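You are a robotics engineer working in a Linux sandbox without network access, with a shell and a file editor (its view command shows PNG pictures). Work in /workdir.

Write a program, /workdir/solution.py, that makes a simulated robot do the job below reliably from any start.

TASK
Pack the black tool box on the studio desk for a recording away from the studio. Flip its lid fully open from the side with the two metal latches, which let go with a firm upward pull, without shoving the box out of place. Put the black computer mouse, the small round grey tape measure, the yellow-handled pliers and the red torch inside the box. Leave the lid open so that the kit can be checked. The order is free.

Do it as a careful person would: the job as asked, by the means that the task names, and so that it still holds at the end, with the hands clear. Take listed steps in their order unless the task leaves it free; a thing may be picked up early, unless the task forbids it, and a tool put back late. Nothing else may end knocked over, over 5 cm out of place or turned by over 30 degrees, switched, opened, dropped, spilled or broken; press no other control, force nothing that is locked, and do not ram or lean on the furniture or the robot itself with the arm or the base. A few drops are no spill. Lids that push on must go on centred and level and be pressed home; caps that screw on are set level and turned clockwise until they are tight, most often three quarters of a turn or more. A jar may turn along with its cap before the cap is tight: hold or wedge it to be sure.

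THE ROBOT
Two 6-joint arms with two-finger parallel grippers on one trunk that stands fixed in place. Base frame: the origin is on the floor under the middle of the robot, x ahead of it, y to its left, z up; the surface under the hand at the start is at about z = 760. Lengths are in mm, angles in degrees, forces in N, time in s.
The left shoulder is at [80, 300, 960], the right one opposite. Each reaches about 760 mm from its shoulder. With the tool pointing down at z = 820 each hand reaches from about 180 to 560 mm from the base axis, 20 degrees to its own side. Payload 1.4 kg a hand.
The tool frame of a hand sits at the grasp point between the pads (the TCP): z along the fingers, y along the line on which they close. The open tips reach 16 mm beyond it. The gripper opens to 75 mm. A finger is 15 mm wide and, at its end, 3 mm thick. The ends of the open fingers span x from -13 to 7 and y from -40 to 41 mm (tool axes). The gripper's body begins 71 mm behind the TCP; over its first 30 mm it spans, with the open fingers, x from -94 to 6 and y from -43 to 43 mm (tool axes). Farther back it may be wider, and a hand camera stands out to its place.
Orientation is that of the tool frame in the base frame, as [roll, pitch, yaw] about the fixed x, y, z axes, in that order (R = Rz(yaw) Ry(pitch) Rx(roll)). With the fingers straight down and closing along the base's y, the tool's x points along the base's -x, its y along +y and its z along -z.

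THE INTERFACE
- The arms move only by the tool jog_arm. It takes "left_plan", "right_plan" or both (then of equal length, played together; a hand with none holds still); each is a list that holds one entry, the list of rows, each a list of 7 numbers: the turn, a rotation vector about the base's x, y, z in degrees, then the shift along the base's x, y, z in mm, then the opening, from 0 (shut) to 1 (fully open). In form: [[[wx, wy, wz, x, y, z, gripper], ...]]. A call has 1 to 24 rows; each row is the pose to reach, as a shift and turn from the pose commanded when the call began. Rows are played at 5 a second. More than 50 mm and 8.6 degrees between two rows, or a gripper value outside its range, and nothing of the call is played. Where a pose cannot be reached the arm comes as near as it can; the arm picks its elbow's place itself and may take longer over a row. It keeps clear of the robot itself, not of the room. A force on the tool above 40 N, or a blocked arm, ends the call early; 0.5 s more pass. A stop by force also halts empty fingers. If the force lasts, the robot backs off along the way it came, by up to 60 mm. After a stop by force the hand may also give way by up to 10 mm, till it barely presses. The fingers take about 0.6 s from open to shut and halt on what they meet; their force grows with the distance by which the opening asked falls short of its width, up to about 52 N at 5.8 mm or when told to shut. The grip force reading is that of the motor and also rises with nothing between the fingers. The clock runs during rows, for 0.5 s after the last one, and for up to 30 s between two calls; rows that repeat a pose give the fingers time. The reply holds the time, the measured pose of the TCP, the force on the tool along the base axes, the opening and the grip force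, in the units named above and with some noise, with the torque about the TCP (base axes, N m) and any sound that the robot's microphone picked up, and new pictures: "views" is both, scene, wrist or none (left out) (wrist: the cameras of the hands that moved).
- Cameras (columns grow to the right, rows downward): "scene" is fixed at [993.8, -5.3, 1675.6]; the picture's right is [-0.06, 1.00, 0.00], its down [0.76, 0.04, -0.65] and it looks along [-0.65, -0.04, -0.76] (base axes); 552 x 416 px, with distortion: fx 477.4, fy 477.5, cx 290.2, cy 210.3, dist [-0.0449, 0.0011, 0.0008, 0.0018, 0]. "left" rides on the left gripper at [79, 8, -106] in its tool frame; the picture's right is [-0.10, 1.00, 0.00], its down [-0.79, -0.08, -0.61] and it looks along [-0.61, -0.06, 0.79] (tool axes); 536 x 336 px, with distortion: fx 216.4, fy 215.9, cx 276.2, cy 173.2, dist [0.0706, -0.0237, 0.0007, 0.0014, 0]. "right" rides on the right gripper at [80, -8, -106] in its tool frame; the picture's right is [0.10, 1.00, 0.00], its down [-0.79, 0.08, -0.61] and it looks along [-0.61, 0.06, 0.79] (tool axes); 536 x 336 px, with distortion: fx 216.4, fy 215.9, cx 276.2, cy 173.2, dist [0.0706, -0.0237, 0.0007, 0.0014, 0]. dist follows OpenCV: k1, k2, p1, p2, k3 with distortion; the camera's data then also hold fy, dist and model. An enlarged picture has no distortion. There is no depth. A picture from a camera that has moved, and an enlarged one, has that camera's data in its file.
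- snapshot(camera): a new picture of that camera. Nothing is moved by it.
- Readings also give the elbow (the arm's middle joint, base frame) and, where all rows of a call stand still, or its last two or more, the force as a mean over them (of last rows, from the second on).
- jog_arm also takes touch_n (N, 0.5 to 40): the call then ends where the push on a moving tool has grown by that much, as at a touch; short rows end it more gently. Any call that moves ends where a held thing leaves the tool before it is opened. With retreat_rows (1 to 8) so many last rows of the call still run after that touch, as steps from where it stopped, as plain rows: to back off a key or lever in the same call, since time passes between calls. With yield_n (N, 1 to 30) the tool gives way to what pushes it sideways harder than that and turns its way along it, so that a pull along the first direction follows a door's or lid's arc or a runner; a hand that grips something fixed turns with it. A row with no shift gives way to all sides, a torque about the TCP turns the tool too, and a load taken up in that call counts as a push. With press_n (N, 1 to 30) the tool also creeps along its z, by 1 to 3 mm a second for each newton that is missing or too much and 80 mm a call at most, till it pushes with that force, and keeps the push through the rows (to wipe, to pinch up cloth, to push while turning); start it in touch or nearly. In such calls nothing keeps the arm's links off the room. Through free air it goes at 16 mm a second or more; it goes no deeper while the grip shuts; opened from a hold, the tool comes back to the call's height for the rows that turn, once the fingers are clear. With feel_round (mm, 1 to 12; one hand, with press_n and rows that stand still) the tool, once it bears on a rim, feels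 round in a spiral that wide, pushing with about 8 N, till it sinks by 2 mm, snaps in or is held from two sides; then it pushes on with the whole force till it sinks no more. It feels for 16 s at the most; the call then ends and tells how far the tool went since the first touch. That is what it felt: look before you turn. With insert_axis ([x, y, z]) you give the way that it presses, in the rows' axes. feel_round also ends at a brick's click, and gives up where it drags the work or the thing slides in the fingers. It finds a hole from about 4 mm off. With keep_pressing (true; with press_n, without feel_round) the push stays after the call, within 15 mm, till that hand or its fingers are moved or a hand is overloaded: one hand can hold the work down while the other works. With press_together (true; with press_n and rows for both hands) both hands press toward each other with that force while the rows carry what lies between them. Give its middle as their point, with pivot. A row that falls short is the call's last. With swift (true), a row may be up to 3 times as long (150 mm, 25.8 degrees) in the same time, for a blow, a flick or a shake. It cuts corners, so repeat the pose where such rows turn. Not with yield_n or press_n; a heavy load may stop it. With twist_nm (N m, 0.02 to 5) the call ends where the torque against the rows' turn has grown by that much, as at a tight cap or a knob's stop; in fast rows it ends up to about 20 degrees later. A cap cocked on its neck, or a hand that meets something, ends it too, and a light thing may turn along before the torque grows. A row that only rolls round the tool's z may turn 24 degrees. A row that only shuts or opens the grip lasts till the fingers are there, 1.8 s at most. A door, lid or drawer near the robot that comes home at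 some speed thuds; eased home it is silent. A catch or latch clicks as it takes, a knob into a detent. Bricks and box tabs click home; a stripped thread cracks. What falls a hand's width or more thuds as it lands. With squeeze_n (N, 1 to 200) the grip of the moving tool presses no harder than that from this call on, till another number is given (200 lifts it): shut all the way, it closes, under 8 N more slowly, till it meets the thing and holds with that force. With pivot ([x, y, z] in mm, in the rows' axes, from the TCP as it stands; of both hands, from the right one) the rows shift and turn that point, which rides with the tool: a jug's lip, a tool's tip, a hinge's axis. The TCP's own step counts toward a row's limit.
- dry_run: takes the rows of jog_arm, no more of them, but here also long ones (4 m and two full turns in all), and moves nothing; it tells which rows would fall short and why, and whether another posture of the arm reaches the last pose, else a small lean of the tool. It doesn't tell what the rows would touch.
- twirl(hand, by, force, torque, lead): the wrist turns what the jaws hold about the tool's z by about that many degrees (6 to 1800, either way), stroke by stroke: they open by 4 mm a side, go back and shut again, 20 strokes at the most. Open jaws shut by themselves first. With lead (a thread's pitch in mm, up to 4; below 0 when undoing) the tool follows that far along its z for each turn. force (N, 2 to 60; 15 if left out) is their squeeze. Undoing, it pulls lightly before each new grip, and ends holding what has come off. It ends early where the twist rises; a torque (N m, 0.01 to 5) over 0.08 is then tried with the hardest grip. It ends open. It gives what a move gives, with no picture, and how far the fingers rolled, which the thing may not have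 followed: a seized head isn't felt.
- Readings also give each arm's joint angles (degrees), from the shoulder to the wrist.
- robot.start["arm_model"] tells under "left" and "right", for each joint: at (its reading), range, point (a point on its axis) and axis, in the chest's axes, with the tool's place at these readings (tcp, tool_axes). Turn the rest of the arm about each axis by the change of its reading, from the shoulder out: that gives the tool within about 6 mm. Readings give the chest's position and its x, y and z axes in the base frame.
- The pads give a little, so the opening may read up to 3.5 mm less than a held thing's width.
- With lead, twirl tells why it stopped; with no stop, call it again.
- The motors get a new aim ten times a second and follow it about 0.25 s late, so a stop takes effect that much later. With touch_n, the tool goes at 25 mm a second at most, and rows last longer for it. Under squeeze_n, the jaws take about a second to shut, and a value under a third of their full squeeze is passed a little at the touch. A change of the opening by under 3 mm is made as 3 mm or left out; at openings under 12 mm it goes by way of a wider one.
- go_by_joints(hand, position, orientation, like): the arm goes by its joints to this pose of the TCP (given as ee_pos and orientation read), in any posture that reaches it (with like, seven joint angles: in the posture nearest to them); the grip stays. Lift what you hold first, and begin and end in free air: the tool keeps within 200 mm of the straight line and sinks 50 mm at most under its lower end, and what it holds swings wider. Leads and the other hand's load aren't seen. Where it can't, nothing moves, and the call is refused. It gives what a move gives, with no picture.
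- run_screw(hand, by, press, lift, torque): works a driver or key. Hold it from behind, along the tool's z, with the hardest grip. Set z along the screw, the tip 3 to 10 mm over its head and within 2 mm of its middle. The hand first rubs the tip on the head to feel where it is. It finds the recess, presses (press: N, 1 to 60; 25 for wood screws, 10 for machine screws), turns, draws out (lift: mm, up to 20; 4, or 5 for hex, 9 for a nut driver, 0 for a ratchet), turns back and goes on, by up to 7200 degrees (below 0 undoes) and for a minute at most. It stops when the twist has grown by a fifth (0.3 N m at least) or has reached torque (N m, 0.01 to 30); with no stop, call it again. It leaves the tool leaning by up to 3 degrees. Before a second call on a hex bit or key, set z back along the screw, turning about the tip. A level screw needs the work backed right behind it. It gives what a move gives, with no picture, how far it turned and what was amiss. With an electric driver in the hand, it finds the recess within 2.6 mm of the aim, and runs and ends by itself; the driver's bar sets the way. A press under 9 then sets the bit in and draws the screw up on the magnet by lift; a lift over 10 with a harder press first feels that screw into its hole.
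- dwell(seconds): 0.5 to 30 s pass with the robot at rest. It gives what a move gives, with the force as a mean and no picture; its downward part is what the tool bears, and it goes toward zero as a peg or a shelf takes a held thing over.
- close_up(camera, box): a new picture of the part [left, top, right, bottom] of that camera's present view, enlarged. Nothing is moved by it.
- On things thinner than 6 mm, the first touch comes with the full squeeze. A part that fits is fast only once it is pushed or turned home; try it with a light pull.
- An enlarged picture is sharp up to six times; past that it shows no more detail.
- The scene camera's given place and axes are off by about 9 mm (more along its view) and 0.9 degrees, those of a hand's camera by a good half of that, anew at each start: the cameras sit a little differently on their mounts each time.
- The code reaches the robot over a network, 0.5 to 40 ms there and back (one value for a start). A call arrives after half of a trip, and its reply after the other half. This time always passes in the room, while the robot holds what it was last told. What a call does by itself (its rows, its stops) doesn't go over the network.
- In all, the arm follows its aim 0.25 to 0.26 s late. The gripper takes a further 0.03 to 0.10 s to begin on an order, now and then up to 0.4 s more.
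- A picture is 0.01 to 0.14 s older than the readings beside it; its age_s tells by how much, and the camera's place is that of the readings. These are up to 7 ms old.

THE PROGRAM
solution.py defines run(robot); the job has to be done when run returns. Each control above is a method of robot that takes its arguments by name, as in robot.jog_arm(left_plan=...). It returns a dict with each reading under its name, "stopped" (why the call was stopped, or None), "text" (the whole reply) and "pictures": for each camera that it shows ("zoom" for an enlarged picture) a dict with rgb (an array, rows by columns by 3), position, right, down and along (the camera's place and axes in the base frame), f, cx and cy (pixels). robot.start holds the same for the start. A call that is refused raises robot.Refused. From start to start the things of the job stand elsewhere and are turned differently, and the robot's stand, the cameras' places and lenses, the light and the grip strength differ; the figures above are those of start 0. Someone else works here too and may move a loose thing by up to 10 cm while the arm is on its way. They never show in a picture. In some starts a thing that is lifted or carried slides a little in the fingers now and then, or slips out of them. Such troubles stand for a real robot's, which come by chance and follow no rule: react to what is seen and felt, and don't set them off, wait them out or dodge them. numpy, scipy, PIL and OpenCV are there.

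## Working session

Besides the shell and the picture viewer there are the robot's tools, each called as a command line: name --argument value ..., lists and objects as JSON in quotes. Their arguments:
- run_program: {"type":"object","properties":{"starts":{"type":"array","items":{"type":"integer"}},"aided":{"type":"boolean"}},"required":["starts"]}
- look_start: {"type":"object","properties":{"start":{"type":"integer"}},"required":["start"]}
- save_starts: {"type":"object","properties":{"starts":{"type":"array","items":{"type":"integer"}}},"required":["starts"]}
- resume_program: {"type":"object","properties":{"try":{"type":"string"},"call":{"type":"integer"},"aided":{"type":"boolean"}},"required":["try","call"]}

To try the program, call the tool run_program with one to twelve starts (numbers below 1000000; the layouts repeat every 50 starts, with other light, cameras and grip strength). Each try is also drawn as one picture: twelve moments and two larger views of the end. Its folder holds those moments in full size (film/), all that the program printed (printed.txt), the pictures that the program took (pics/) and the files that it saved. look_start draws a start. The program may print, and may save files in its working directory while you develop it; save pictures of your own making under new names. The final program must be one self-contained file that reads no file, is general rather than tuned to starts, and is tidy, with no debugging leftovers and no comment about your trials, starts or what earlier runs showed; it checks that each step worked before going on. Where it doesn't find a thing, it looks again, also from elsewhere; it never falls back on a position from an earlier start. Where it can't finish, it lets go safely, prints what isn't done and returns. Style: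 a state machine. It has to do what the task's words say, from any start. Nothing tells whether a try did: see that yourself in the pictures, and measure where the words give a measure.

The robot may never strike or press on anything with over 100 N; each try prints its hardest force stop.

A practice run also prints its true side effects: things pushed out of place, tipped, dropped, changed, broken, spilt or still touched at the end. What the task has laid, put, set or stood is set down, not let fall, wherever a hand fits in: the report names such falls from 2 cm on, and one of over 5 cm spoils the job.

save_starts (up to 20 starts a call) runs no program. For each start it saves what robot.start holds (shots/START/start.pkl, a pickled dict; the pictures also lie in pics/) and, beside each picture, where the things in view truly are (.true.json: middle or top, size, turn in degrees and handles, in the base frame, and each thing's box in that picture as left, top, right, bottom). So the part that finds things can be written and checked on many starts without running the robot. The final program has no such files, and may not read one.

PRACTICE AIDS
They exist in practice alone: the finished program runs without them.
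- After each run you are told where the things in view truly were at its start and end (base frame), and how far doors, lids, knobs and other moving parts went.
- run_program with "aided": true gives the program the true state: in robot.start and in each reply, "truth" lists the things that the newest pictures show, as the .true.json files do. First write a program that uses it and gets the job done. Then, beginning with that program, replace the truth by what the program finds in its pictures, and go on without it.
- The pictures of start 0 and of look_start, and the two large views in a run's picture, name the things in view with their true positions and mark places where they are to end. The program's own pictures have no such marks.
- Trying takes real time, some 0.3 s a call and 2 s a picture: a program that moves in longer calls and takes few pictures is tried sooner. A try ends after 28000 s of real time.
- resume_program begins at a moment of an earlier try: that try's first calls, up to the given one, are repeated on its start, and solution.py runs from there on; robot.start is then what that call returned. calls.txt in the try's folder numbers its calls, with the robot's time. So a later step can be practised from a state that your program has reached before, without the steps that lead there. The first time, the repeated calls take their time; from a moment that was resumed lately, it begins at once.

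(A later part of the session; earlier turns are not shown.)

```bash
cd /workdir; sed -n 330,600p dev/p6_job.py
```

```text
        angles = np.linspace(start, end, int((end - start) / 3.5) + 2)[1:]
        jog({arm: [arm.order(lift.posture(angle), self.box.lid_load(angle)) for angle in angles]})

    def open_lid(self):
        """Raise the lid by its bar; where that hand cannot take it all the way, the other one pushes it over."""
        lift, push = self.plan_lid()
        note("lift", lift.side, lift.angle, lift.choice, round(lift.value), push and (push.choice, round(push.value)))  #D
        helper = self.arms[lift.side].other
        self.park(helper)
        if push:
            self.park(helper.other)
            helper.opening = 0.0
            self.go(helper, push.posture(push.first, 70))
            helper.settle()
        arm = self.come_to_bar(lift)
        self.take_bar(arm, lift)
        self.latched = not self.lid_comes(arm, lift)
        if self.latched:
            self.lower_bar(arm, lift)
            raise Failed("the lid does not come up")
        self.swing_lid(arm, lift, min(lift.angle, 9), lift.angle)
        self.check_bar(arm)
        watch(self, "lifted", arm.width, arm.miss @ self.box.frame[1])  #D
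        if push:
            helper.straight(*push.poses(push.first), step=10)
            helper.weight = LID_WEIGHT / 3
            helper.play(push.posture(np.linspace(push.first, push.wedge, 4)))
            watch(self, "under", helper.miss @ self.box.frame[1])  #D
        self.leave_bar(arm, lift, lift.angle)
        self.box.angle = lift.angle if push else Box.WIDE_OPEN
        self.park(arm)
        watch(self, "left")  #D
        if push:
            helper.play(push.posture(np.arange(push.wedge, push.LAST, 2.5)))
            watch(self, "pushed", helper.miss @ self.box.frame[1])  #D
            helper.weight = 0.0
            helper.straight(helper.pose[0] - 25 * self.box.frame[1][:, 1])
            helper.opening = OPEN
            self.box.angle = Box.WIDE_OPEN
            self.park(helper)
        self.find_box()
        watch(self, "end")  #D
        if not self.box.is_open:
            raise Failed("the lid did not stay open")
        return "choose"

    # -- the things

    def plan_move(self, thing):
        """The next move for a thing and its worth: into the box, or first to a spot from which that goes better."""
        opened, room = Box(self.box.place, Box.WIDE_OPEN), self.room(thing)
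        self.reach = self.reach or {side: Reach(opened, side, FIXED + self.bystanders) for side in SIDES}
        packed = [solid for other in self.things if other.packed and other is not thing for solid in other.solids()]

        def packings(anywhere):
            return [Packing(thing, side, room, opened, self.reach[side], packed, anywhere) for side in SIDES]

        plans = [(packing.value, packing) for packing in packings(False)]
        direct = max(value for value, _ in plans)
        for packing, side in itertools.product(packings(True) if direct < 8 else (), SIDES):
            if packing.value > direct + 8:
                staging = Staging(thing, side, room + opened.solids(), self.brink, packing)
                plans.append((packing.value + min(staging.value - 10, 0) - 8, staging))
                if not self.box.is_open and staging.value < 10:
                    staging = Staging(thing, side, room + self.box.solids(), self.brink, packing, early=True)
                    plans.append((packing.value + min(staging.value - 10, 0) - 11, staging))
        return max(plans, key=lambda plan: plan[0])[::-1]

    def choose(self):
        """Pick the next step. A thing that is better taken while the lid is shut is moved aside first."""
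        left = [thing for thing in self.things if not thing.packed and thing.tries < THING_TRIES]
        if not self.box.is_open:
            left = [thing for thing in left if not thing.waits]
            if not left:
                return "finish" if self.latched and self.tries > LID_TRIES else "unlatch" if self.latched else "open_lid"
        if not left:
            return "finish"
        thing = self.thing = min(left, key=lambda thing: thing.tries)
        if not thing.seen:
            return "find"
        self.move, value = self.plan_move(thing)
        note(thing.kind.name, type(self.move).__name__, self.move.side, self.move.choice, value, "fall", self.move.choice is not None and self.move.target(self.move.choice)[2], level=2 - self.box.is_open - self.move.early)  #D
        if not self.box.is_open and not self.move.early:
            thing.waits = True
        elif value > -8 - 12 * thing.tries:
            return "pick"
        else:
            thing.tries, thing.seen = thing.tries + 1, self.move.choice is not None
        return "choose"

    def lies_there(self, arm, thing, trust):
        """Look at a thing from right above it; True, with its place corrected, if it still lies there."""
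        look, views = thing.kind.look, [arm.look()]
        place, score = look.adjust(views, thing.place)
        other, rival = look.locate(views, place[:2] - 110, place[:2] + 110, self.box.solids(), DESK, 12, self.on_desk)[0]
        note("  hover", place - thing.place, score, "rival", other - place, rival, truth(self, thing, place))  #D
        doubt = 0.02 * thing.tries
        if score + doubt < thing.kind.sure - 0.1 or score + doubt < rival - 0.08 and np.linalg.norm(other[:2] - place[:2]) > 8:
            return False
        thing.place = thing.place + trust * (place - thing.place)
        return True

    def pick(self):
        """Come down over the thing in two steps, each time making sure that it still lies there, and take it."""
        move, thing = self.move, self.thing
        kind, arm, hover = move.kind, self.arms[move.side], move.choice[4]
        self.park(arm.other)
        arm.opening = OPEN
        self.go(arm, inverse(arm.side, *backed(*move.hold(), hover), nearest=True))
        arm.settle(3)
        thing.seen, thing.tries = False, thing.tries + 1
        there = self.lies_there(arm, thing, 1.0)
        if there:
            arm.straight(*backed(*move.hold(), move.CLOSE), step=15)
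            arm.settle()
            there = self.lies_there(arm, thing, 0.5)
        if not there:
            thing.missed.append(thing.place)
            arm.straight(*backed(*move.hold(), hover), step=15)
            return "find"
        arm.grip(kind.opening)
        done = arm.straight(*move.hold(), step=8)
        arm.weight = -kind.press
        done = done and arm.play([arm.goal] * 2)
        note("  down", arm.miss @ arm.pose[1], "dz", arm.miss[2], arm.goal[2])  #D
        if not done or np.linalg.norm(arm.miss) > 12:
            raise Failed("the fingers met something over the " + kind.name)
        arm.opening, arm.squeeze = 0.0, kind.squeeze
        arm.play([arm.goal] * 7)
        note("  grip", arm.width, arm.miss @ arm.pose[1])  #D
        if not kind.fits(arm.width):
            thing.missed.append(thing.place)
            raise Failed("the %s is not in the hand" % kind.name)
        arm.weight, arm.load = kind.weight, np.c_[move.load(move.choice), kind.balls[:, 3]]
        thing.held, self.returns = True, 0
        self.carry(arm, backed(*move.hold(), hover), 10)
        note("  up", arm.width, truth(self, thing), level=2)  #D
        return "put"

    def carry(self, arm, pose, step, slack=15.0):
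        """A straight move with the thing in the hand; where it is held up, the hand goes back."""
        start = forward(arm.side, arm.goal)[:2]
        done = arm.straight(*pose, step=step)
        if done and np.linalg.norm(arm.miss) > slack:
            arm.settle(slack)
        if not self.thing.kind.fits(arm.width):
            raise Failed("the %s has slipped" % self.thing.kind.name)
        if not done or np.linalg.norm(arm.miss) > slack:
            note("  held up", arm.miss, truth(self, self.thing))  #D
            arm.straight(*start)
            raise Failed("the %s met something" % self.thing.kind.name)

    def let_go(self, arm):
        """Open the fingers a little, and note where that leaves the thing."""
        thing = self.thing
        origin, axes = pose_of(arm.pose, *relative(self.move.grip(self.move.choice)))
        thing.place, thing.held = np.append(origin[:2], np.degrees(np.arctan2(axes[1, 0], axes[0, 0]))), False
        arm.weight, arm.load, arm.opening = 0.0, np.zeros((0, 4)), min(arm.width + 13, OPEN)
        arm.play([arm.goal] * 4)

    def set_down(self, arm, way):
        """Carry the thing to the last pose of a way, go down it to the first, let go and come back."""
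        self.go(arm, inverse(arm.side, *way[-1], nearest=True))
        note("  over", arm.width, truth(self, self.thing))  #D
        for pose in way[:0:-1]:
            self.carry(arm, pose, 12, 15 if pose is not way[1] else 30)
            arm.settle(2.5 if np.linalg.norm(arm.miss) < 8 else np.inf)
        self.carry(arm, backed(*way[0], 0, -3), 6, 45)
        note("  set", arm.width, arm.miss, truth(self, self.thing))  #D
        self.let_go(arm)
        arm.straight(*way[1], step=8)
        arm.straight(*way[-1], step=20)
        note("  left", truth(self, self.thing, self.thing.place))  #D

    def put(self):
        """Set the thing down in the box, or on its spot on the desk."""
        move = self.move
        self.set_down(self.arms[move.side], [backed(*move.target(move.choice)[:2], *step) for step in move.WAY_OUT])
        self.thing.tries -= 1
        self.thing.packed, self.thing.waits = isinstance(move, Packing), True
        return "check"

    def check(self):
        """See that the thing lies where it was put. What was let go deep in the box is there unless it shows outside."""
        thing = self.thing
        if not self.spot(thing, thing.place[:2], 70, thing.packed) and thing.packed:
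            self.spot(thing, self.box.place[:2], 200, True) or self.spot(thing, self.box.place[:2], 330, False)
        return "choose"

    # -- failures and the end

    def lower(self, arm):
        """With no way left to a better spot, lower what the hand holds till it stands, and let go."""
        for _ in range(30):
            if not arm.straight(forward(arm.side, arm.goal)[0] - 15 * UP) or arm.miss[2] > 12:
                break
        self.let_go(arm)

    def empty(self, arm):
        """Take a held thing back to where it lay, and draw the fingers off whatever they touch."""
        if len(arm.load):
            arm.play([arm.goal] * 3)
            if not self.thing.kind.fits(arm.width):
                note("  slipped at", arm.pose[0], arm.width, truth(self, self.thing, self.thing.place))  #D
                self.let_go(arm)
            elif self.returns == 3:
                self.lower(arm)
            else:
                self.returns += 1
                self.set_down(arm, [backed(*self.move.hold(), back) for back in (0, 22, self.move.choice[4])])
        if arm.opening < OPEN:
            arm.weight, arm.trim, arm.opening = 0.0, np.zeros(6), min(arm.width + 13, OPEN)
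            arm.play([arm.q] * 3)
            arm.straight(*backed(*arm.pose, 35))
            arm.opening = OPEN

    def recover(self):
        """After a failed step: empty the hands, and see how the box stands."""
        for arm in self.arms.values():
            self.empty(arm)
        if self.failures > PATIENCE:
            return "finish"
        if not self.box:
            return "survey"
        self.find_box()
        return "choose"

    def finish(self):
        """Take a last look at the lid, and get the hands clear."""
        if self.box and self.failures <= PATIENCE:
            was_open = self.box.is_open
            self.find_box()
            if was_open and not self.box.is_open:
                raise Failed("the lid has fallen")
        for arm in self.arms.values() if self.box else ():
            self.park(arm)
        return "done"

    def report(self):
        undone = ["the %s is not in the box" % thing.kind.name for thing in self.things if not thing.packed]
        undone += [] if self.box and self.box.is_open else ["the lid is not open"]
        print("Not done: %s." % "; ".join(undone) if undone else "The kit is in the box and the lid is open.")


def run(robot):
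    job, state = Job(robot), "survey"
    job, state = resumed(job, state)  #D
    while state != "done" and job.failures < PATIENCE + 4:
        checkpoint(job, state)  #D
        try:
            state = getattr(job, state)()
        except (Failed, robot.Refused) as problem:
            print("%s: %s" % (state, problem))
            job.failures, state = job.failures + 1, "recover"
            if job.failures > DEV_PATIENCE: break  #D
    checkpoint(job, state)  #D
    job.report()
```

```bash
cd /workdir; cat dev/p3_arm.py; cat dev/tail_log.py; cat dev/build.sh dev/final.sh
```

```text
# -------------------------------------------------------------------- arms

class Failed(Exception):
    """A step did not work; the state machine decides what follows."""


def jog(orders, **options):
    """Play equally long lists of poses on one or both arms; False after a stop or a row that fell short."""
    arms = list(orders)
    rows, last = [], [arm.aim for arm in arms]
    for poses in zip(*orders.values()):
        steps = [(new[0] - old[0], rotvec(new[1] @ old[1].T)) for new, old in zip(poses, last)]
        size = max(max(np.linalg.norm(shift) / 49, np.linalg.norm(swing) / 8.45) for shift, swing in steps)
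        shares = [3 / max(size, 3)] if options.get("swift") else np.linspace(0, 1, int(size) + 2)[1:]
        rows += [[(old[0] + shift * t, rotmat(swing * t) @ old[1]) for old, (shift, swing) in zip(last, steps)] for t in shares]
        last = rows[-1]
    if len(arms) == 1 and arms[0].squeeze:
        options["squeeze_n"] = arms[0].squeeze
    for i in range(0, len(rows), 24):
        parts = dict(zip(arms, zip(*rows[i:i + 24])))
        plans = {arm.side + "_plan": [np.round([[*rotvec(axes @ arm.aim[1].T), *(tcp - arm.aim[0]), arm.opening / OPEN]
                                                for tcp, axes in part], 4).tolist()] for arm, part in parts.items()}
        reply = arms[0].robot.jog_arm(**plans, **options)
        short = [int(row) for row in re.findall(r"out of reach.*?row (\d+)", reply["text"])]
        for arm in (arms[0], arms[0].other):
            arm.reply = reply
            if reply["stopped"]:
                arm.anchor()
                arm.adrift = True
            elif arm in parts:
                arm.aim, arm.goal = parts[arm][min(short, default=0) - 1], arm.q if short else arm.goal
        if reply["stopped"] or short:
            return False
    return True


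class Arm:
    """One arm, moved in true joint angles: the readings plus the calibration."""

    FRICTION = np.array([0.17, 0.1, 0.3, 0.25, 0.32, 0.3])
    STIFFNESS = np.array([90.0, 90.0, 90.0, 12.0, 12.0, 12.0])
    WRIST_LEAD = 7.5

    def __init__(self, robot, side):
        self.robot, self.side, self.other = robot, side, None
        self.reply = robot.start
        self.calibration = Calibration()
        self.aim = reading_pose(self.reply, side)
        self.goal = self.q
        self.heading, self.trim, self.adrift = np.zeros(6), np.zeros(6), False
        self.opening, self.squeeze = OPEN, None
        self.load, self.weight = np.zeros((0, 4)), 0.0

    @property
    def q(self):
        return inverse(self.side, *reading_pose(self.reply, self.side), nearest=True) + self.calibration.values[:6]

    @property
    def pose(self):
        return forward(self.side, self.q)[:2]

    @property
    def miss(self):
        return self.pose[0] - forward(self.side, self.goal)[0]

    @property
    def width(self):
        return self.reply[self.side + "_gripper_width"]

    @property
    def balls(self):
        return np.vstack([hand_balls(max(self.opening, self.width)), self.load])

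    def anchor(self):
        """Take the readings for the commanded pose."""
        self.aim, self.goal, self.trim = reading_pose(self.reply, self.side), self.q, np.zeros(6)

    def lag(self, q):
        """Degrees by which friction holds each joint back; the shoulder's grows with the arm's reach."""
        reach = np.linalg.norm((forward(self.side, q)[2][4] - arm_base(self.side))[:2])
        return (self.FRICTION + np.eye(6)[1] * reach / 900) * self.heading

    def give(self, q, force, torque=(0, 0, 0)):
        """Degrees by which the order must lead each joint for the TCP to exert a force and a torque."""
        tcp, axes, _ = forward(self.side, q + np.vstack([np.zeros(6), np.degrees(0.001) * np.eye(6)]))
        effort = (tcp[1:] - tcp[0]) @ force + 1000 * np.radians(rotvec(axes[1:] @ axes[0].T)) @ torque
        lead = np.degrees(effort / self.STIFFNESS)
        return lead * self.WRIST_LEAD / max(*abs(lead[3:]), self.WRIST_LEAD)

    def order(self, q, *effort):
        """The pose to ask for to get to a posture, ahead of friction and load."""
        self.heading = np.clip(self.heading + (q - self.goal) / 0.15, -1, 1)
        self.goal = q
        lead = self.trim + self.lag(q) + self.give(q, *(effort or [self.weight * UP]))
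        return forward(self.side, np.clip(q + lead - self.calibration.values[:6], Q_LOW, Q_HIGH))[:2]

    def play(self, postures, **options):
        return jog({self: [self.order(q) for q in postures]}, **options)

    def follow(self, line, step, **options):
        """Move along a dense line of postures, by about `step` mm a row."""
        tcp = forward(self.side, line)[0]
        length = np.maximum(np.linalg.norm(np.diff(tcp, axis=0), axis=1), 5.2 * np.linalg.norm(np.diff(line, axis=0), axis=1))
        run = np.r_[0, np.cumsum(length / np.broadcast_to(step, len(line))[1:] + 1e-9)]
        stops = np.linspace(0, run[-1], int(run[-1]) + 2)[1:]
        return self.play(np.stack([np.interp(stops, run, column) for column in line.T], 1), **options)

    def straight(self, tcp, axes=None, step=10.0, **options):
        start, start_axes, _ = forward(self.side, self.goal)
        t = np.linspace(0, 1, 25)[:, None]
        swing = np.zeros(3) if axes is None else rotvec(axes @ start_axes.T)
        line = inverse(self.side, start + (tcp - start) * t, rotmat(swing * t) @ start_axes, nearest=True)
        return self.follow(np.clip(line, Q_LOW - 1, Q_HIGH + 1), step, **options)

    def settle(self, tolerance=1.5):
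        """In free air, work off what sag and friction leave between the goal and the readings."""
        for _ in range(4):
            if np.linalg.norm(self.miss) < tolerance:
                break
            error = self.goal - self.q
            heading = np.where(abs(error) > 0.12, np.sign(error), self.heading)
            self.trim = np.clip(self.trim + np.where(heading * self.heading > 0, 0.8, 0.4) * error, -5, 5)
            self.heading = heading
            self.play([self.goal])

    def grip(self, opening, squeeze=None):
        self.opening, self.squeeze = float(np.clip(opening, 0, OPEN)), squeeze or self.squeeze
        jog({self: [self.aim] * 3})

    def look(self):
        view = View(self.side, {**self.reply, "pictures": self.robot.snapshot(camera=self.side)["pictures"]})
        view.position, view.axes = self.calibration.camera(view, self.calibration.values)
        return view

    def solids(self, q=None, margin=0.0):
        """The arm as an obstacle to the other one."""
        hand = np.vstack([[(-5, 0, -5, 34), (-25, 0, -40, 52), (-44, 0, -95, 62), (65, 0, -113, 42)], self.load])
        centres, radii = arm_balls(self.side, self.q if q is None else q, hand)
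        return [Balls(centres, radii + margin)]

    def route(self, goal, solids, margin=35.0):
        """A line of postures round the solids, closer to them only near a tight start or goal."""
        start, balls = self.goal, self.balls
        ends = np.array([start, goal])
        tight = clearance(self.side, ends, balls, solids) - 2

        def is_free(q):
            away = np.linalg.norm((q[:, None] - ends) * Q_WEIGHT, axis=-1)
            needed = np.minimum(wanted, (tight + 0.03 * wanted * np.maximum(away - 2, 0)).min(1))
            return (clearance(self.side, q, balls, solids) > needed) & (joint_room(q) > min(0, joint_room(ends).min() - 1))

        for wanted in (margin, margin / 2, margin / 5):
            path = find_path(start, goal, is_free)
            if path:
                return np.vstack([joint_line(a, b, 0.5) for a, b in zip(path, path[1:])])
        raise Failed("no free path for the %s arm" % self.side)

    def travel(self, goal, solids, margin=35.0):
        """Go round the solids to a posture. After a stop the commanded pose is known only roughly, till the arm hangs free again."""
        tcp, axes = reading_pose(self.reply, self.side)
        if max(np.linalg.norm(tcp - self.aim[0]), 4 * np.linalg.norm(rotvec(axes @ self.aim[1].T))) > 15 + 8 * self.weight:
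            note("  anchor", self.side, tcp - self.aim[0], rotvec(axes @ self.aim[1].T))  #D
            self.anchor()
        line = self.route(goal, solids, margin)
        self.trim = np.zeros(6)
        done = self.follow(line, np.clip(clearance(self.side, line, self.balls, solids) * 0.8, 8, 40))
        if done and self.adrift and not self.weight:
            note("  adrift", self.side, self.miss)  #D
            self.aim, self.adrift = forward(self.side, self.q + self.lag(goal) - self.calibration.values[:6])[:2], False
            return self.play([goal])
        return done


# ---- dev only
import pickle, time, traceback, io, base64, zlib
np.set_printoptions(precision=1, suppress=True, linewidth=220)
VERBOSE = globals().get('VERBOSE', 1); DEV_PATIENCE = globals().get("DEV_PATIENCE", 4)
class Logged:
    def __init__(s, r): s.r = r; s.start = r.start; s.Refused = r.Refused; s.log = []; s.T = {t['name']: t for t in r.start.get('truth', [])}; s.n = 0; s.watch = False; s.marks = []; s.ck = []; s.aided = 'truth' in r.start; s.T0 = dict(s.T)
    def __getattr__(s, name):
        def f(**kw):
            if s.watch and name == 'jog_arm': kw = dict(kw, views='scene')
            r = getattr(s.r, name)(**kw); s.n += 1
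            s.log.append((name, kw, {k: ({c: p for c, p in v.items() if c != 'scene'} if k == 'pictures' else v) for k, v in dict(r).items()}))
            s.T.update({t['name']: t for t in r.get('truth', [])})
            if r.get('stopped'): print('  call', s.n, 'STOP', r['stopped'].split(' (the readings')[0].split('; the comm')[0][11:])
            for l in r.get('text', '').split('\n'):
                if 'sound' in l or 'hear' in l or 'leant' in l: print('  call', s.n, l)
                if 'out of reach' in l: print('  call', s.n, l[:5], 'SHORT', l[l.index('(row'):][:90])
            return r
        return f
    def save(s): pickle.dump((dict(s.start), s.log), open('log.pkl', 'wb')); pickle.dump(s.ck, open('ckpt.pkl', 'wb'))
def note(*a, level=1):
    if level <= VERBOSE: print(*[round(float(x), 2) if isinstance(x, (float, np.floating)) or isinstance(x, np.ndarray) and x.ndim == 0 else x for x in a])
def watch(job, *a, level=1):
    R = job.robot
    if level > VERBOSE: return
    if not R.aided: return note(R.n, *a)
    R.snapshot(camera='scene'); L, T, T0 = R.T['tool box lid'], R.T['tool box'], R.T0['tool box']
    note(R.n, *a, '| lid', L['now'], 'z', int(L['pivot'][2]) - 884, int(L['handles'][0][2]) - 890, 'box', ((np.array(T['centre']) - T0['centre']) @ job.box.frame[1])[:2], T['yaw'] - T0['yaw'])
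TRUE = {'mouse': ('computer mouse', 90), 'tape measure': ('tape measure', 0), 'torch': ('torch', 0), 'pliers': ('pliers', 0)}
def truth(job, thing, place=None):
    R = job.robot
    if not R.aided: return ''
    name, turn = TRUE[thing.kind.name]; R.T.pop(name, None)
    for cam in ('scene', job.move.side if job.move else 'right'):
        if name not in R.T: R.snapshot(camera=cam)
    if name not in R.T: return 'unseen'
    T = R.T[name]; p = np.array([*T['centre'][:2], T['yaw'] + turn])
    return 'true z %s tilt %s %s' % (np.array(T['foot_top_z']) - 760, T['tilt'], '' if place is None else wrap(p - place))
def offset(job, thing):
    name, turn = TRUE[thing.kind.name]; T = job.robot.T.get(name)
    return wrap(np.array([*T['centre'][:2], T['yaw'] + turn]) - thing.place) if T else ''
def _named(name): return globals()[name]
class _P(pickle.Pickler):
    def persistent_id(s, o):
        if isinstance(o, Logged): return 'robot'
        if isinstance(o, Kind): return 'kind:' + o.name + '#%d' % [f.index(o) for f in FORMS if o in f][0]
        if isinstance(o, View): return 'view'
        if o is DESK_TOP: return 'class:DESK_TOP'
        if isinstance(o, dict) and 'left_ee_pos' in o: return 'reply'
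        if isinstance(o, type) and globals().get(o.__name__) is o and o.__module__ == Job.__module__: return 'class:' + o.__name__
def checkpoint(job, state):
    if job.robot.log and job.robot.log[-1][0] != 'jog_arm': job.robot.dwell(seconds=0.5)
    f = io.BytesIO(); _P(f, 2).dump((job, state, job.robot.T0)); job.robot.ck.append((job.robot.n, state, f.getvalue(), (job.robot.log[-1][2] if job.robot.log else job.robot.start)['t'])); job.robot.save()
    if state == globals().get('END'): raise SystemExit
    note('==', job.robot.n, state, 't', round(job.arms['left'].reply.get('t', 0)), level=2 if state in ('choose', 'put', 'check', 'pick') else 1)
def resumed(job, state):
    R = job.robot
    if 'STATES' not in globals() or R.start['t'] == 0: return job, state
    _, STATE, CALL = min(STATES, key=lambda s: abs(np.array(s[0]) - [R.start['t'], *R.start['left_ee_pos'], *R.start['right_ee_pos']]).sum())
    R.base = CALL
    class U(pickle.Unpickler):
        def persistent_load(s, p): return R if p == 'robot' else R.start if p == 'reply' else None if p == 'view' else globals()[p[6:]] if p.startswith('class:') else kind_of(p)
    old, state, R.T0 = U(io.BytesIO(zlib.decompress(base64.b85decode(STATE)))).load(); R.n = CALL; R.T = {**R.T0, **R.T}
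    for side, arm in old.arms.items(): arm.__dict__ = {**job.arms[side].__dict__, **arm.__dict__}
    for a in old.things: a.__dict__ = {**job.things[0].__dict__, 'seen': True, **a.__dict__, 'forms': [t for t in job.things if t.kind.name == a.kind.name][0].forms}
    old.things.sort(key=lambda t: [k.name for k in KINDS].index(t.kind.name))
    for k, v in globals().get('FIX', {}).get(CALL, {}).items(): [t for t in old.things if t.kind.name == k][0].place = np.array(v, float)
    old.__dict__ = {**job.__dict__, **old.__dict__}; old.views = []
    old.__dict__.update(globals().get('SET', {}))
    if old.brink is None: old.brink = Solid((globals().get('BRINK', 225) - 500, 0, DESK), (500, 2000, 500))
    if old.home is None: old.home = old.box.place.copy()
    return old, globals().get('BEGIN', 'choose' if state == 'done' else state)
def kind_of(p): return [f for f in FORMS if f[0].name == p[5:].split('#')[0]][0][int((p + '#0').split('#')[1])]
_run = run
def run(robot):
    robot = Logged(robot)
    try: _run(robot)
    except SystemExit: pass
    except Exception: traceback.print_exc()
    finally: robot.save()
#!/bin/sh
# usage: build.sh [dev tails...]
cd /workdir/dev; cat p1_kin.py p2_eye.py p2b_cal.py p2c_find.py p3_arm.py p4_box.py $(ls p5_*.py 2>/dev/null) p6_job.py "$@" > ../solution.py
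#!/bin/sh
cd /workdir/dev; cat p0_head.py p1_kin.py p2_eye.py p2b_cal.py p2c_find.py p3_arm.py p4_box.py p5_things.py p6_job.py | grep -v '#D$' > ../solution.py
python3 -m py_compile ../solution.py && grep -n 'note(\|watch(\|truth\|#D' ../solution.py; wc -l ../solution.py
```

```bash
cd /workdir; cat dev/p0_head.py dev/p1_kin.py
```

```text
"""Open the tool box and pack the mouse, the tape measure, the pliers and the torch into it.

The hand cameras calibrate the arms and find everything by its edges. `Job` is the state machine:
survey, unlatch, open_lid, then pick, put and check for each thing, and finish; `choose` selects
the next step, `find` looks for a thing that is not where it was, and `recover` follows a failure.
Lengths are in mm, angles in degrees and forces in N, all in the robot's base frame.
"""

import copy
import functools
import itertools
import re

import cv2
import numpy as np
from scipy.spatial.transform import Rotation

DESK = 760.0
OPEN = 75.0
UP = np.array([0.0, 0.0, 1.0])
SIDES = {"left": 1.0, "right": -1.0}
RANDOM = np.random.default_rng(1)


# ---------------------------------------------------------------- geometry

def unit(v):
    v = np.asarray(v, float)
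    return v / np.maximum(np.linalg.norm(v, axis=-1, keepdims=True), 1e-9)


def turn(axis, degrees):
    """Rotation matrix (or a stack of them) about an axis."""
    vectors = np.multiply.outer(np.asarray(degrees, float), unit(axis))
    return Rotation.from_rotvec(vectors.reshape(-1, 3), degrees=True).as_matrix().reshape(vectors.shape[:-1] + (3, 3))


def rotvec(matrix):
    return Rotation.from_matrix(matrix).as_rotvec(degrees=True)


def rotmat(vector):
    return Rotation.from_rotvec(vector, degrees=True).as_matrix()


def wrap(degrees, period=360.0):
    return (degrees + period / 2) % period - period / 2


def about(axis, degrees):
    """Rotation matrices about the x (0), y (1) or z (2) axis."""
    angle = np.radians(np.asarray(degrees, float))
    i, j = (axis + 1) % 3, (axis + 2) % 3
    matrix = np.zeros(angle.shape + (3, 3))
    matrix[..., axis, axis] = 1
    matrix[..., i, i] = matrix[..., j, j] = np.cos(angle)
    matrix[..., j, i], matrix[..., i, j] = np.sin(angle), -np.sin(angle)
    return matrix


def apply(matrix, vector):
    return (matrix @ np.asarray(vector, float)[..., None])[..., 0]


def tool_axes(yaw, tilt=0.0, lean=0.0):
    """Fingers down with the camera behind them, seen along `yaw`; `tilt` swings
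    the fingers forward about the closing line, `lean` swings them sideways."""
    return about(2, yaw) @ about(0, lean) @ about(1, 180.0 - np.asarray(tilt))


def grid(*axes):
    return np.stack(np.meshgrid(*axes, indexing="ij"), -1).reshape(-1, len(axes)).astype(float)


def pose_of(frame, point, axes=np.eye(3)):
    """A point and axes given in a frame (origin, axes), in the base frame."""
    return frame[0] + apply(frame[1], point), frame[1] @ axes


def relative(frame):
    """The base frame as seen from a frame."""
    return -frame[0] @ frame[1], frame[1].T


def climb(score, points, spread, rounds=6, keep=8, children=200, low=-np.inf, high=np.inf):
    """Best point and score of a random search that narrows round the best of `points`."""
    values = score(points)
    for i in range(rounds):
        best = np.argsort(-values)[:keep]
        noise = RANDOM.normal(size=(children, points.shape[1]))
        noise *= (RANDOM.uniform(size=noise.shape) < 0.7) * np.multiply(spread, 0.15 ** (i / rounds))
        new = np.clip(points[RANDOM.choice(best, children)] + noise, low, high)
        points, values = np.vstack([points[best], new]), np.append(values[best], score(new))
    return points[values.argmax()], values.max()


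def polish(score, points, spread, rounds=4, children=30, low=-np.inf, high=np.inf):
    """Let each of several points climb to its own nearest peak; returns them and their scores."""
    for i in range(rounds):
        noise = RANDOM.normal(size=(len(points), children, points.shape[1])) * np.multiply(spread, 0.15 ** (i / rounds))
        noise *= (RANDOM.uniform(size=noise.shape) < 0.7) * (np.arange(children) > 0)[:, None]
        trials = np.clip(points[:, None] + noise, low, high)
        values = score(trials.reshape(-1, points.shape[1])).reshape(len(points), children)
        points = trials[np.arange(len(points)), values.argmax(1)]
    return points, values.max(1)


def peaks(points, values, apart, count):
    """Indices of the best points that lie apart from each other."""
    found, left = [], np.argsort(-values)
    while len(left) and len(found) < count:
        found.append(left[0])
        left = left[np.linalg.norm(points[left] - points[left[0]], axis=1) > apart]
    return found


def search(score, low, high, count=2000, rounds=6):
    """Best point and score between two corners."""
    low, high = np.array(low, float), np.array(high, float)
    points = RANDOM.uniform(low, high, (count, len(low)))
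    return climb(score, points, 0.12 * (high - low), rounds, max(count // 200, 8), max(count // 6, 200), low, high)


# -------------------------------------------------------------- kinematics
# Joints: base yaw, shoulder, elbow, wrist pitch, wrist yaw, roll (degrees).

Q_LOW = np.array([-120.0, -88.0, 2.0, -88.0, -88.0, -118.0])
Q_HIGH = np.array([120.0, 118.0, 175.0, 88.0, 88.0, 118.0])
SHOULDER, UPPER_ARM, FOREARM, WRIST, HAND, CRANK = 20.0, 264.0, 252.2, 74.0, 166.3, 44.0
FOREARM_BEND = np.arctan2(60.0, 245.0)


def arm_base(side):
    return np.array([60.0, 300.0 * SIDES[side], 960.0])


def forward(side, q):
    """TCP, tool axes and the points (shoulder, elbow, forearm root, wrist, wrist centre, wrist motor)."""
    yaw, shoulder, elbow, pitch, swing, roll = np.moveaxis(np.radians(q), -1, 0)[..., None]
    out = np.concatenate([np.cos(yaw), np.sin(yaw), 0 * yaw], -1)
    across = np.cross(UP, out)

    def along(angle):
        return np.sin(angle) * out + np.cos(angle) * UP

    slope = shoulder + elbow + pitch
    p_shoulder = arm_base(side) + SHOULDER * out
    p_elbow = p_shoulder + UPPER_ARM * along(shoulder)
    p_wrist = p_elbow + FOREARM * along(shoulder + elbow - FOREARM_BEND)
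    p_centre = p_wrist + WRIST * along(slope)
    z = np.cos(swing) * along(slope) + np.sin(swing) * across
    x0 = along(slope + np.pi / 2)
    x = np.cos(roll) * x0 + np.sin(roll) * np.cross(z, x0)
    p_root = p_elbow + 60 * along(shoulder + elbow - np.pi / 2)
    points = np.stack([p_shoulder, p_elbow, p_root, p_wrist, p_centre, p_centre - 84 * x0], -2)
    return p_centre + HAND * z + CRANK * x, np.stack([x, np.cross(z, x), z], -1), points


def inverse(side, p, axes, nearest=False):
    """Joint angles for a tool pose (or a stack of them); out of reach they are NaN, or the nearest."""
    x, z = axes[..., 0], axes[..., 2]
    w = p - HAND * z - CRANK * x - arm_base(side)
    x, z = np.broadcast_to(x, w.shape), np.broadcast_to(z, w.shape)
    yaw = np.arctan2(w[..., 1], w[..., 0])
    out = np.stack([np.cos(yaw), np.sin(yaw), 0 * yaw], -1)
    swing = np.arcsin(np.clip((z * np.cross(UP, out)).sum(-1), -1, 1))
    slope = np.arctan2((z * out).sum(-1), z[..., 2]) % (2 * np.pi)
    r = (w * out).sum(-1) - WRIST * np.sin(slope) - SHOULDER
    h = w[..., 2] - WRIST * np.cos(slope)
    cosine = (r * r + h * h - UPPER_ARM ** 2 - FOREARM ** 2) / (2 * UPPER_ARM * FOREARM)
    bend = np.arccos(np.clip(cosine, -1, 1) if nearest else np.where(abs(cosine) <= 1, cosine, np.nan))
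    shoulder = np.arctan2(r, h) - np.arctan2(FOREARM * np.sin(bend), UPPER_ARM + FOREARM * np.cos(bend))
    elbow = bend + FOREARM_BEND
    x0 = np.cos(slope)[..., None] * out - np.sin(slope)[..., None] * UP
    roll = np.arctan2((x * np.cross(z, x0)).sum(-1), (x * x0).sum(-1))
    return np.degrees(np.stack([yaw, shoulder, elbow, slope - shoulder - elbow, swing, roll], -1))


def swung(side, q, shift):
    """The posture in which the three big joints alone have moved the fingertips by `shift`."""
    def tips(q):
        tcp, axes, _ = forward(side, q)
        return tcp + 16 * axes[..., 2]

    target, nudges = tips(q) + shift, np.eye(3, 6)
    for _ in range(3):
        levers = (tips(q[..., None, :] + 0.01 * nudges) - tips(q)[..., None, :]) / 0.01
        damped = levers @ np.swapaxes(levers, -1, -2) + 0.1 * np.eye(3)
        q = q + apply(np.linalg.inv(np.nan_to_num(damped, nan=0.0) + 1e-9 * np.eye(3)) @ levers, target - tips(q)) @ nudges
    return q


def joint_room(q):
    """Degrees left to the nearest joint limit or to the stretched elbow."""
    room = np.minimum(q - Q_LOW, Q_HIGH - q).min(-1)
    return np.nan_to_num(np.minimum(room, (q[..., 2] - 25.0) / 2), nan=-99.0)


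# -------------------------------------------------------------- collisions

class Solid:
    """A box with rounded edges; with zero half sizes also a capsule or a ball."""

    def __init__(self, centre, half=(0, 0, 0), axes=np.eye(3), radius=0.0):
        self.centre, self.half = np.asarray(centre, float), np.asarray(half, float)
        self.axes, self.radius = axes, radius

    def distance(self, points):
        d = abs((points - self.centre) @ self.axes) - self.half
        outside = np.maximum(d, 0)
        return np.sqrt((outside * outside).sum(-1)) + np.minimum(d.max(-1), 0) - self.radius

    def hides(self, eye, points):
        start, ray = (eye - self.centre) @ self.axes, (points - eye) @ self.axes + 1e-9
        a, b = (-self.half - self.radius - start) / ray, (self.half + self.radius - start) / ray
        return np.maximum(np.minimum(a, b).max(-1), 0) < np.minimum(np.maximum(a, b).min(-1), 1)


class Balls:
    """Several balls as one obstacle."""

    def __init__(self, centres, radii):
        self.centres, self.radii = centres, radii

    def distance(self, points):
        squares = (points * points).sum(-1)[..., None] - 2 * points @ self.centres.T + (self.centres ** 2).sum(-1)
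        return (np.sqrt(np.maximum(squares, 0)) - self.radii).min(-1)


DESK_TOP = Solid([700, 0, DESK - 100], [1500, 1500, 100])
CHEST = Solid([50, 0, 835], [128, 445, 40])
MAST = Solid([0, 0, 1300], [0, 0, 450], radius=40)


def hand_balls(opening):
    """Balls (x, y, z, radius) in the tool frame that cover fingers, body and camera."""
    finger = [(2, 12, 4), (-6, 12, 4), (1, -2, 5), (-16, -2, 5), (-1, -20, 7), (-30, -20, 7),
              (-3, -42, 10), (-27, -42, 10), (-51, -42, 10), (-6, -68, 13), (-44, -68, 13), (-82, -68, 13)]
    balls = [(x, s * (opening / 2 + r - 2), z, r) for x, z, r in finger for s in (-1, 1)]
    balls += [(x, y, -86, 18) for x in (-12, -76) for y in (-27, 0, 27)]
    balls += [(-44, 0, -120, 33), (2, 0, -126, 9), (26, 0, -123, 9), (52, 0, -120, 9), (84, 0, -113, 22)]
    return np.array(balls, float)


ARM_MIX = np.array([(1 - t, t, 0, 0, 0, 0) for t in (0.4, 0.6, 0.8, 1.0)]
                   + [(0, 0, 1 - t, t, 0, 0) for t in np.linspace(0, 1, 8)]
                   + [(0, 0, 0, 0.5, 0.5, 0), (0, 0, 0, 0, 1, 0), (0, 0, 0, 0, 0.45, 0.55), (0, 0, 0, 0, 0, 1)])
ARM_RADII = np.array([40] * 4 + [36] * 7 + [42, 36, 35, 39, 39], float)


def arm_balls(side, q, hand):
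    """Centres (..., n, 3) and radii (n) of balls over the whole arm; `hand` are those in the tool frame."""
    tcp, axes, points = forward(side, q)
    centres = [tcp[..., None, :] + hand[:, :3] @ np.swapaxes(axes, -1, -2), ARM_MIX @ points]
    return np.concatenate(centres, -2), np.concatenate([hand[:, 3], ARM_RADII])


def gap(centres, radii, solids):
    return np.min([(solid.distance(centres) - radii).min(-1) for solid in solids], 0)


def clearance(side, q, hand, solids):
    """Smallest gap in mm between the arm and the solids, for each posture."""
    return np.where(np.isnan(q).any(-1), -99.0, gap(*arm_balls(side, np.nan_to_num(q), hand), solids))


def straddle(point, axes, opening, floor):
    """How far back along the fingers the TCP must stay from a point for their tips to clear a floor."""
    tips = hand_balls(opening)[:8]
    lowest = (axes[..., 2, :] @ tips[:, :3].T - tips[:, 3]).min(-1)
    return np.maximum(floor - lowest - point[..., 2], 0) / np.maximum(-axes[..., 2, 2], 0.1)


Q_WEIGHT = np.array([1.0, 1.0, 0.8, 0.6, 0.5, 0.3])


def joint_line(a, b, step=2.0):
    count = int(np.linalg.norm((b - a) * Q_WEIGHT) / step) + 1
    return a + (b - a) * np.linspace(0, 1, count + 1)[:, None]


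def find_path(start, goal, is_free, rounds=1200):
    """Corners of a free path in joint space (two random trees, then short cuts), or None."""
    def passable(a, b):
        return is_free(joint_line(a, b)).all()

    if passable(start, goal):
        return [start, goal]
    trees = [([start], [None]), ([goal], [None])]

    def grow(tree, target):
        nodes, parents = tree
        near = int(np.argmin(np.linalg.norm((np.array(nodes) - target) * Q_WEIGHT, axis=1)))
        line = joint_line(nodes[near], target)
        free = np.append(is_free(line), False)
        reach = int(np.argmin(free)) - 1
        if reach > 0:
            nodes.append(line[reach] if reach == len(line) - 1 else line[(reach + 1) * 2 // 3])
            parents.append(near)
        return reach > 0, reach == len(line) - 1

    def branch(tree):
        nodes, parents = tree
        index, out = len(nodes) - 1, []
        while index is not None:
            out.append(nodes[index])
            index = parents[index]
        return out

    for i in range(rounds):
        middle = start + (goal - start) * RANDOM.uniform()
        spread = np.array([15, 25, 25, 30, 20, 20]) * (0.5 + min(i / 150, 1.5))
        target = np.clip(middle + RANDOM.normal(size=6) * spread, Q_LOW + 5, Q_HIGH - 5)
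        first, second = trees[i % 2], trees[1 - i % 2]
        if grow(first, target)[0] and grow(second, first[0][-1])[1]:
            break
    else:
        return None
    path = branch(trees[0])[::-1] + branch(trees[1])[1:]
    for _ in range(40):
        i, j = sorted(RANDOM.choice(len(path) - 1, 2))
        a = path[i] + (path[i + 1] - path[i]) * RANDOM.uniform()
        b = path[j] + (path[j + 1] - path[j]) * RANDOM.uniform()
        if i < j and passable(a, b):
            path = path[:i + 1] + [a, b] + path[j + 1:]
    return path
```

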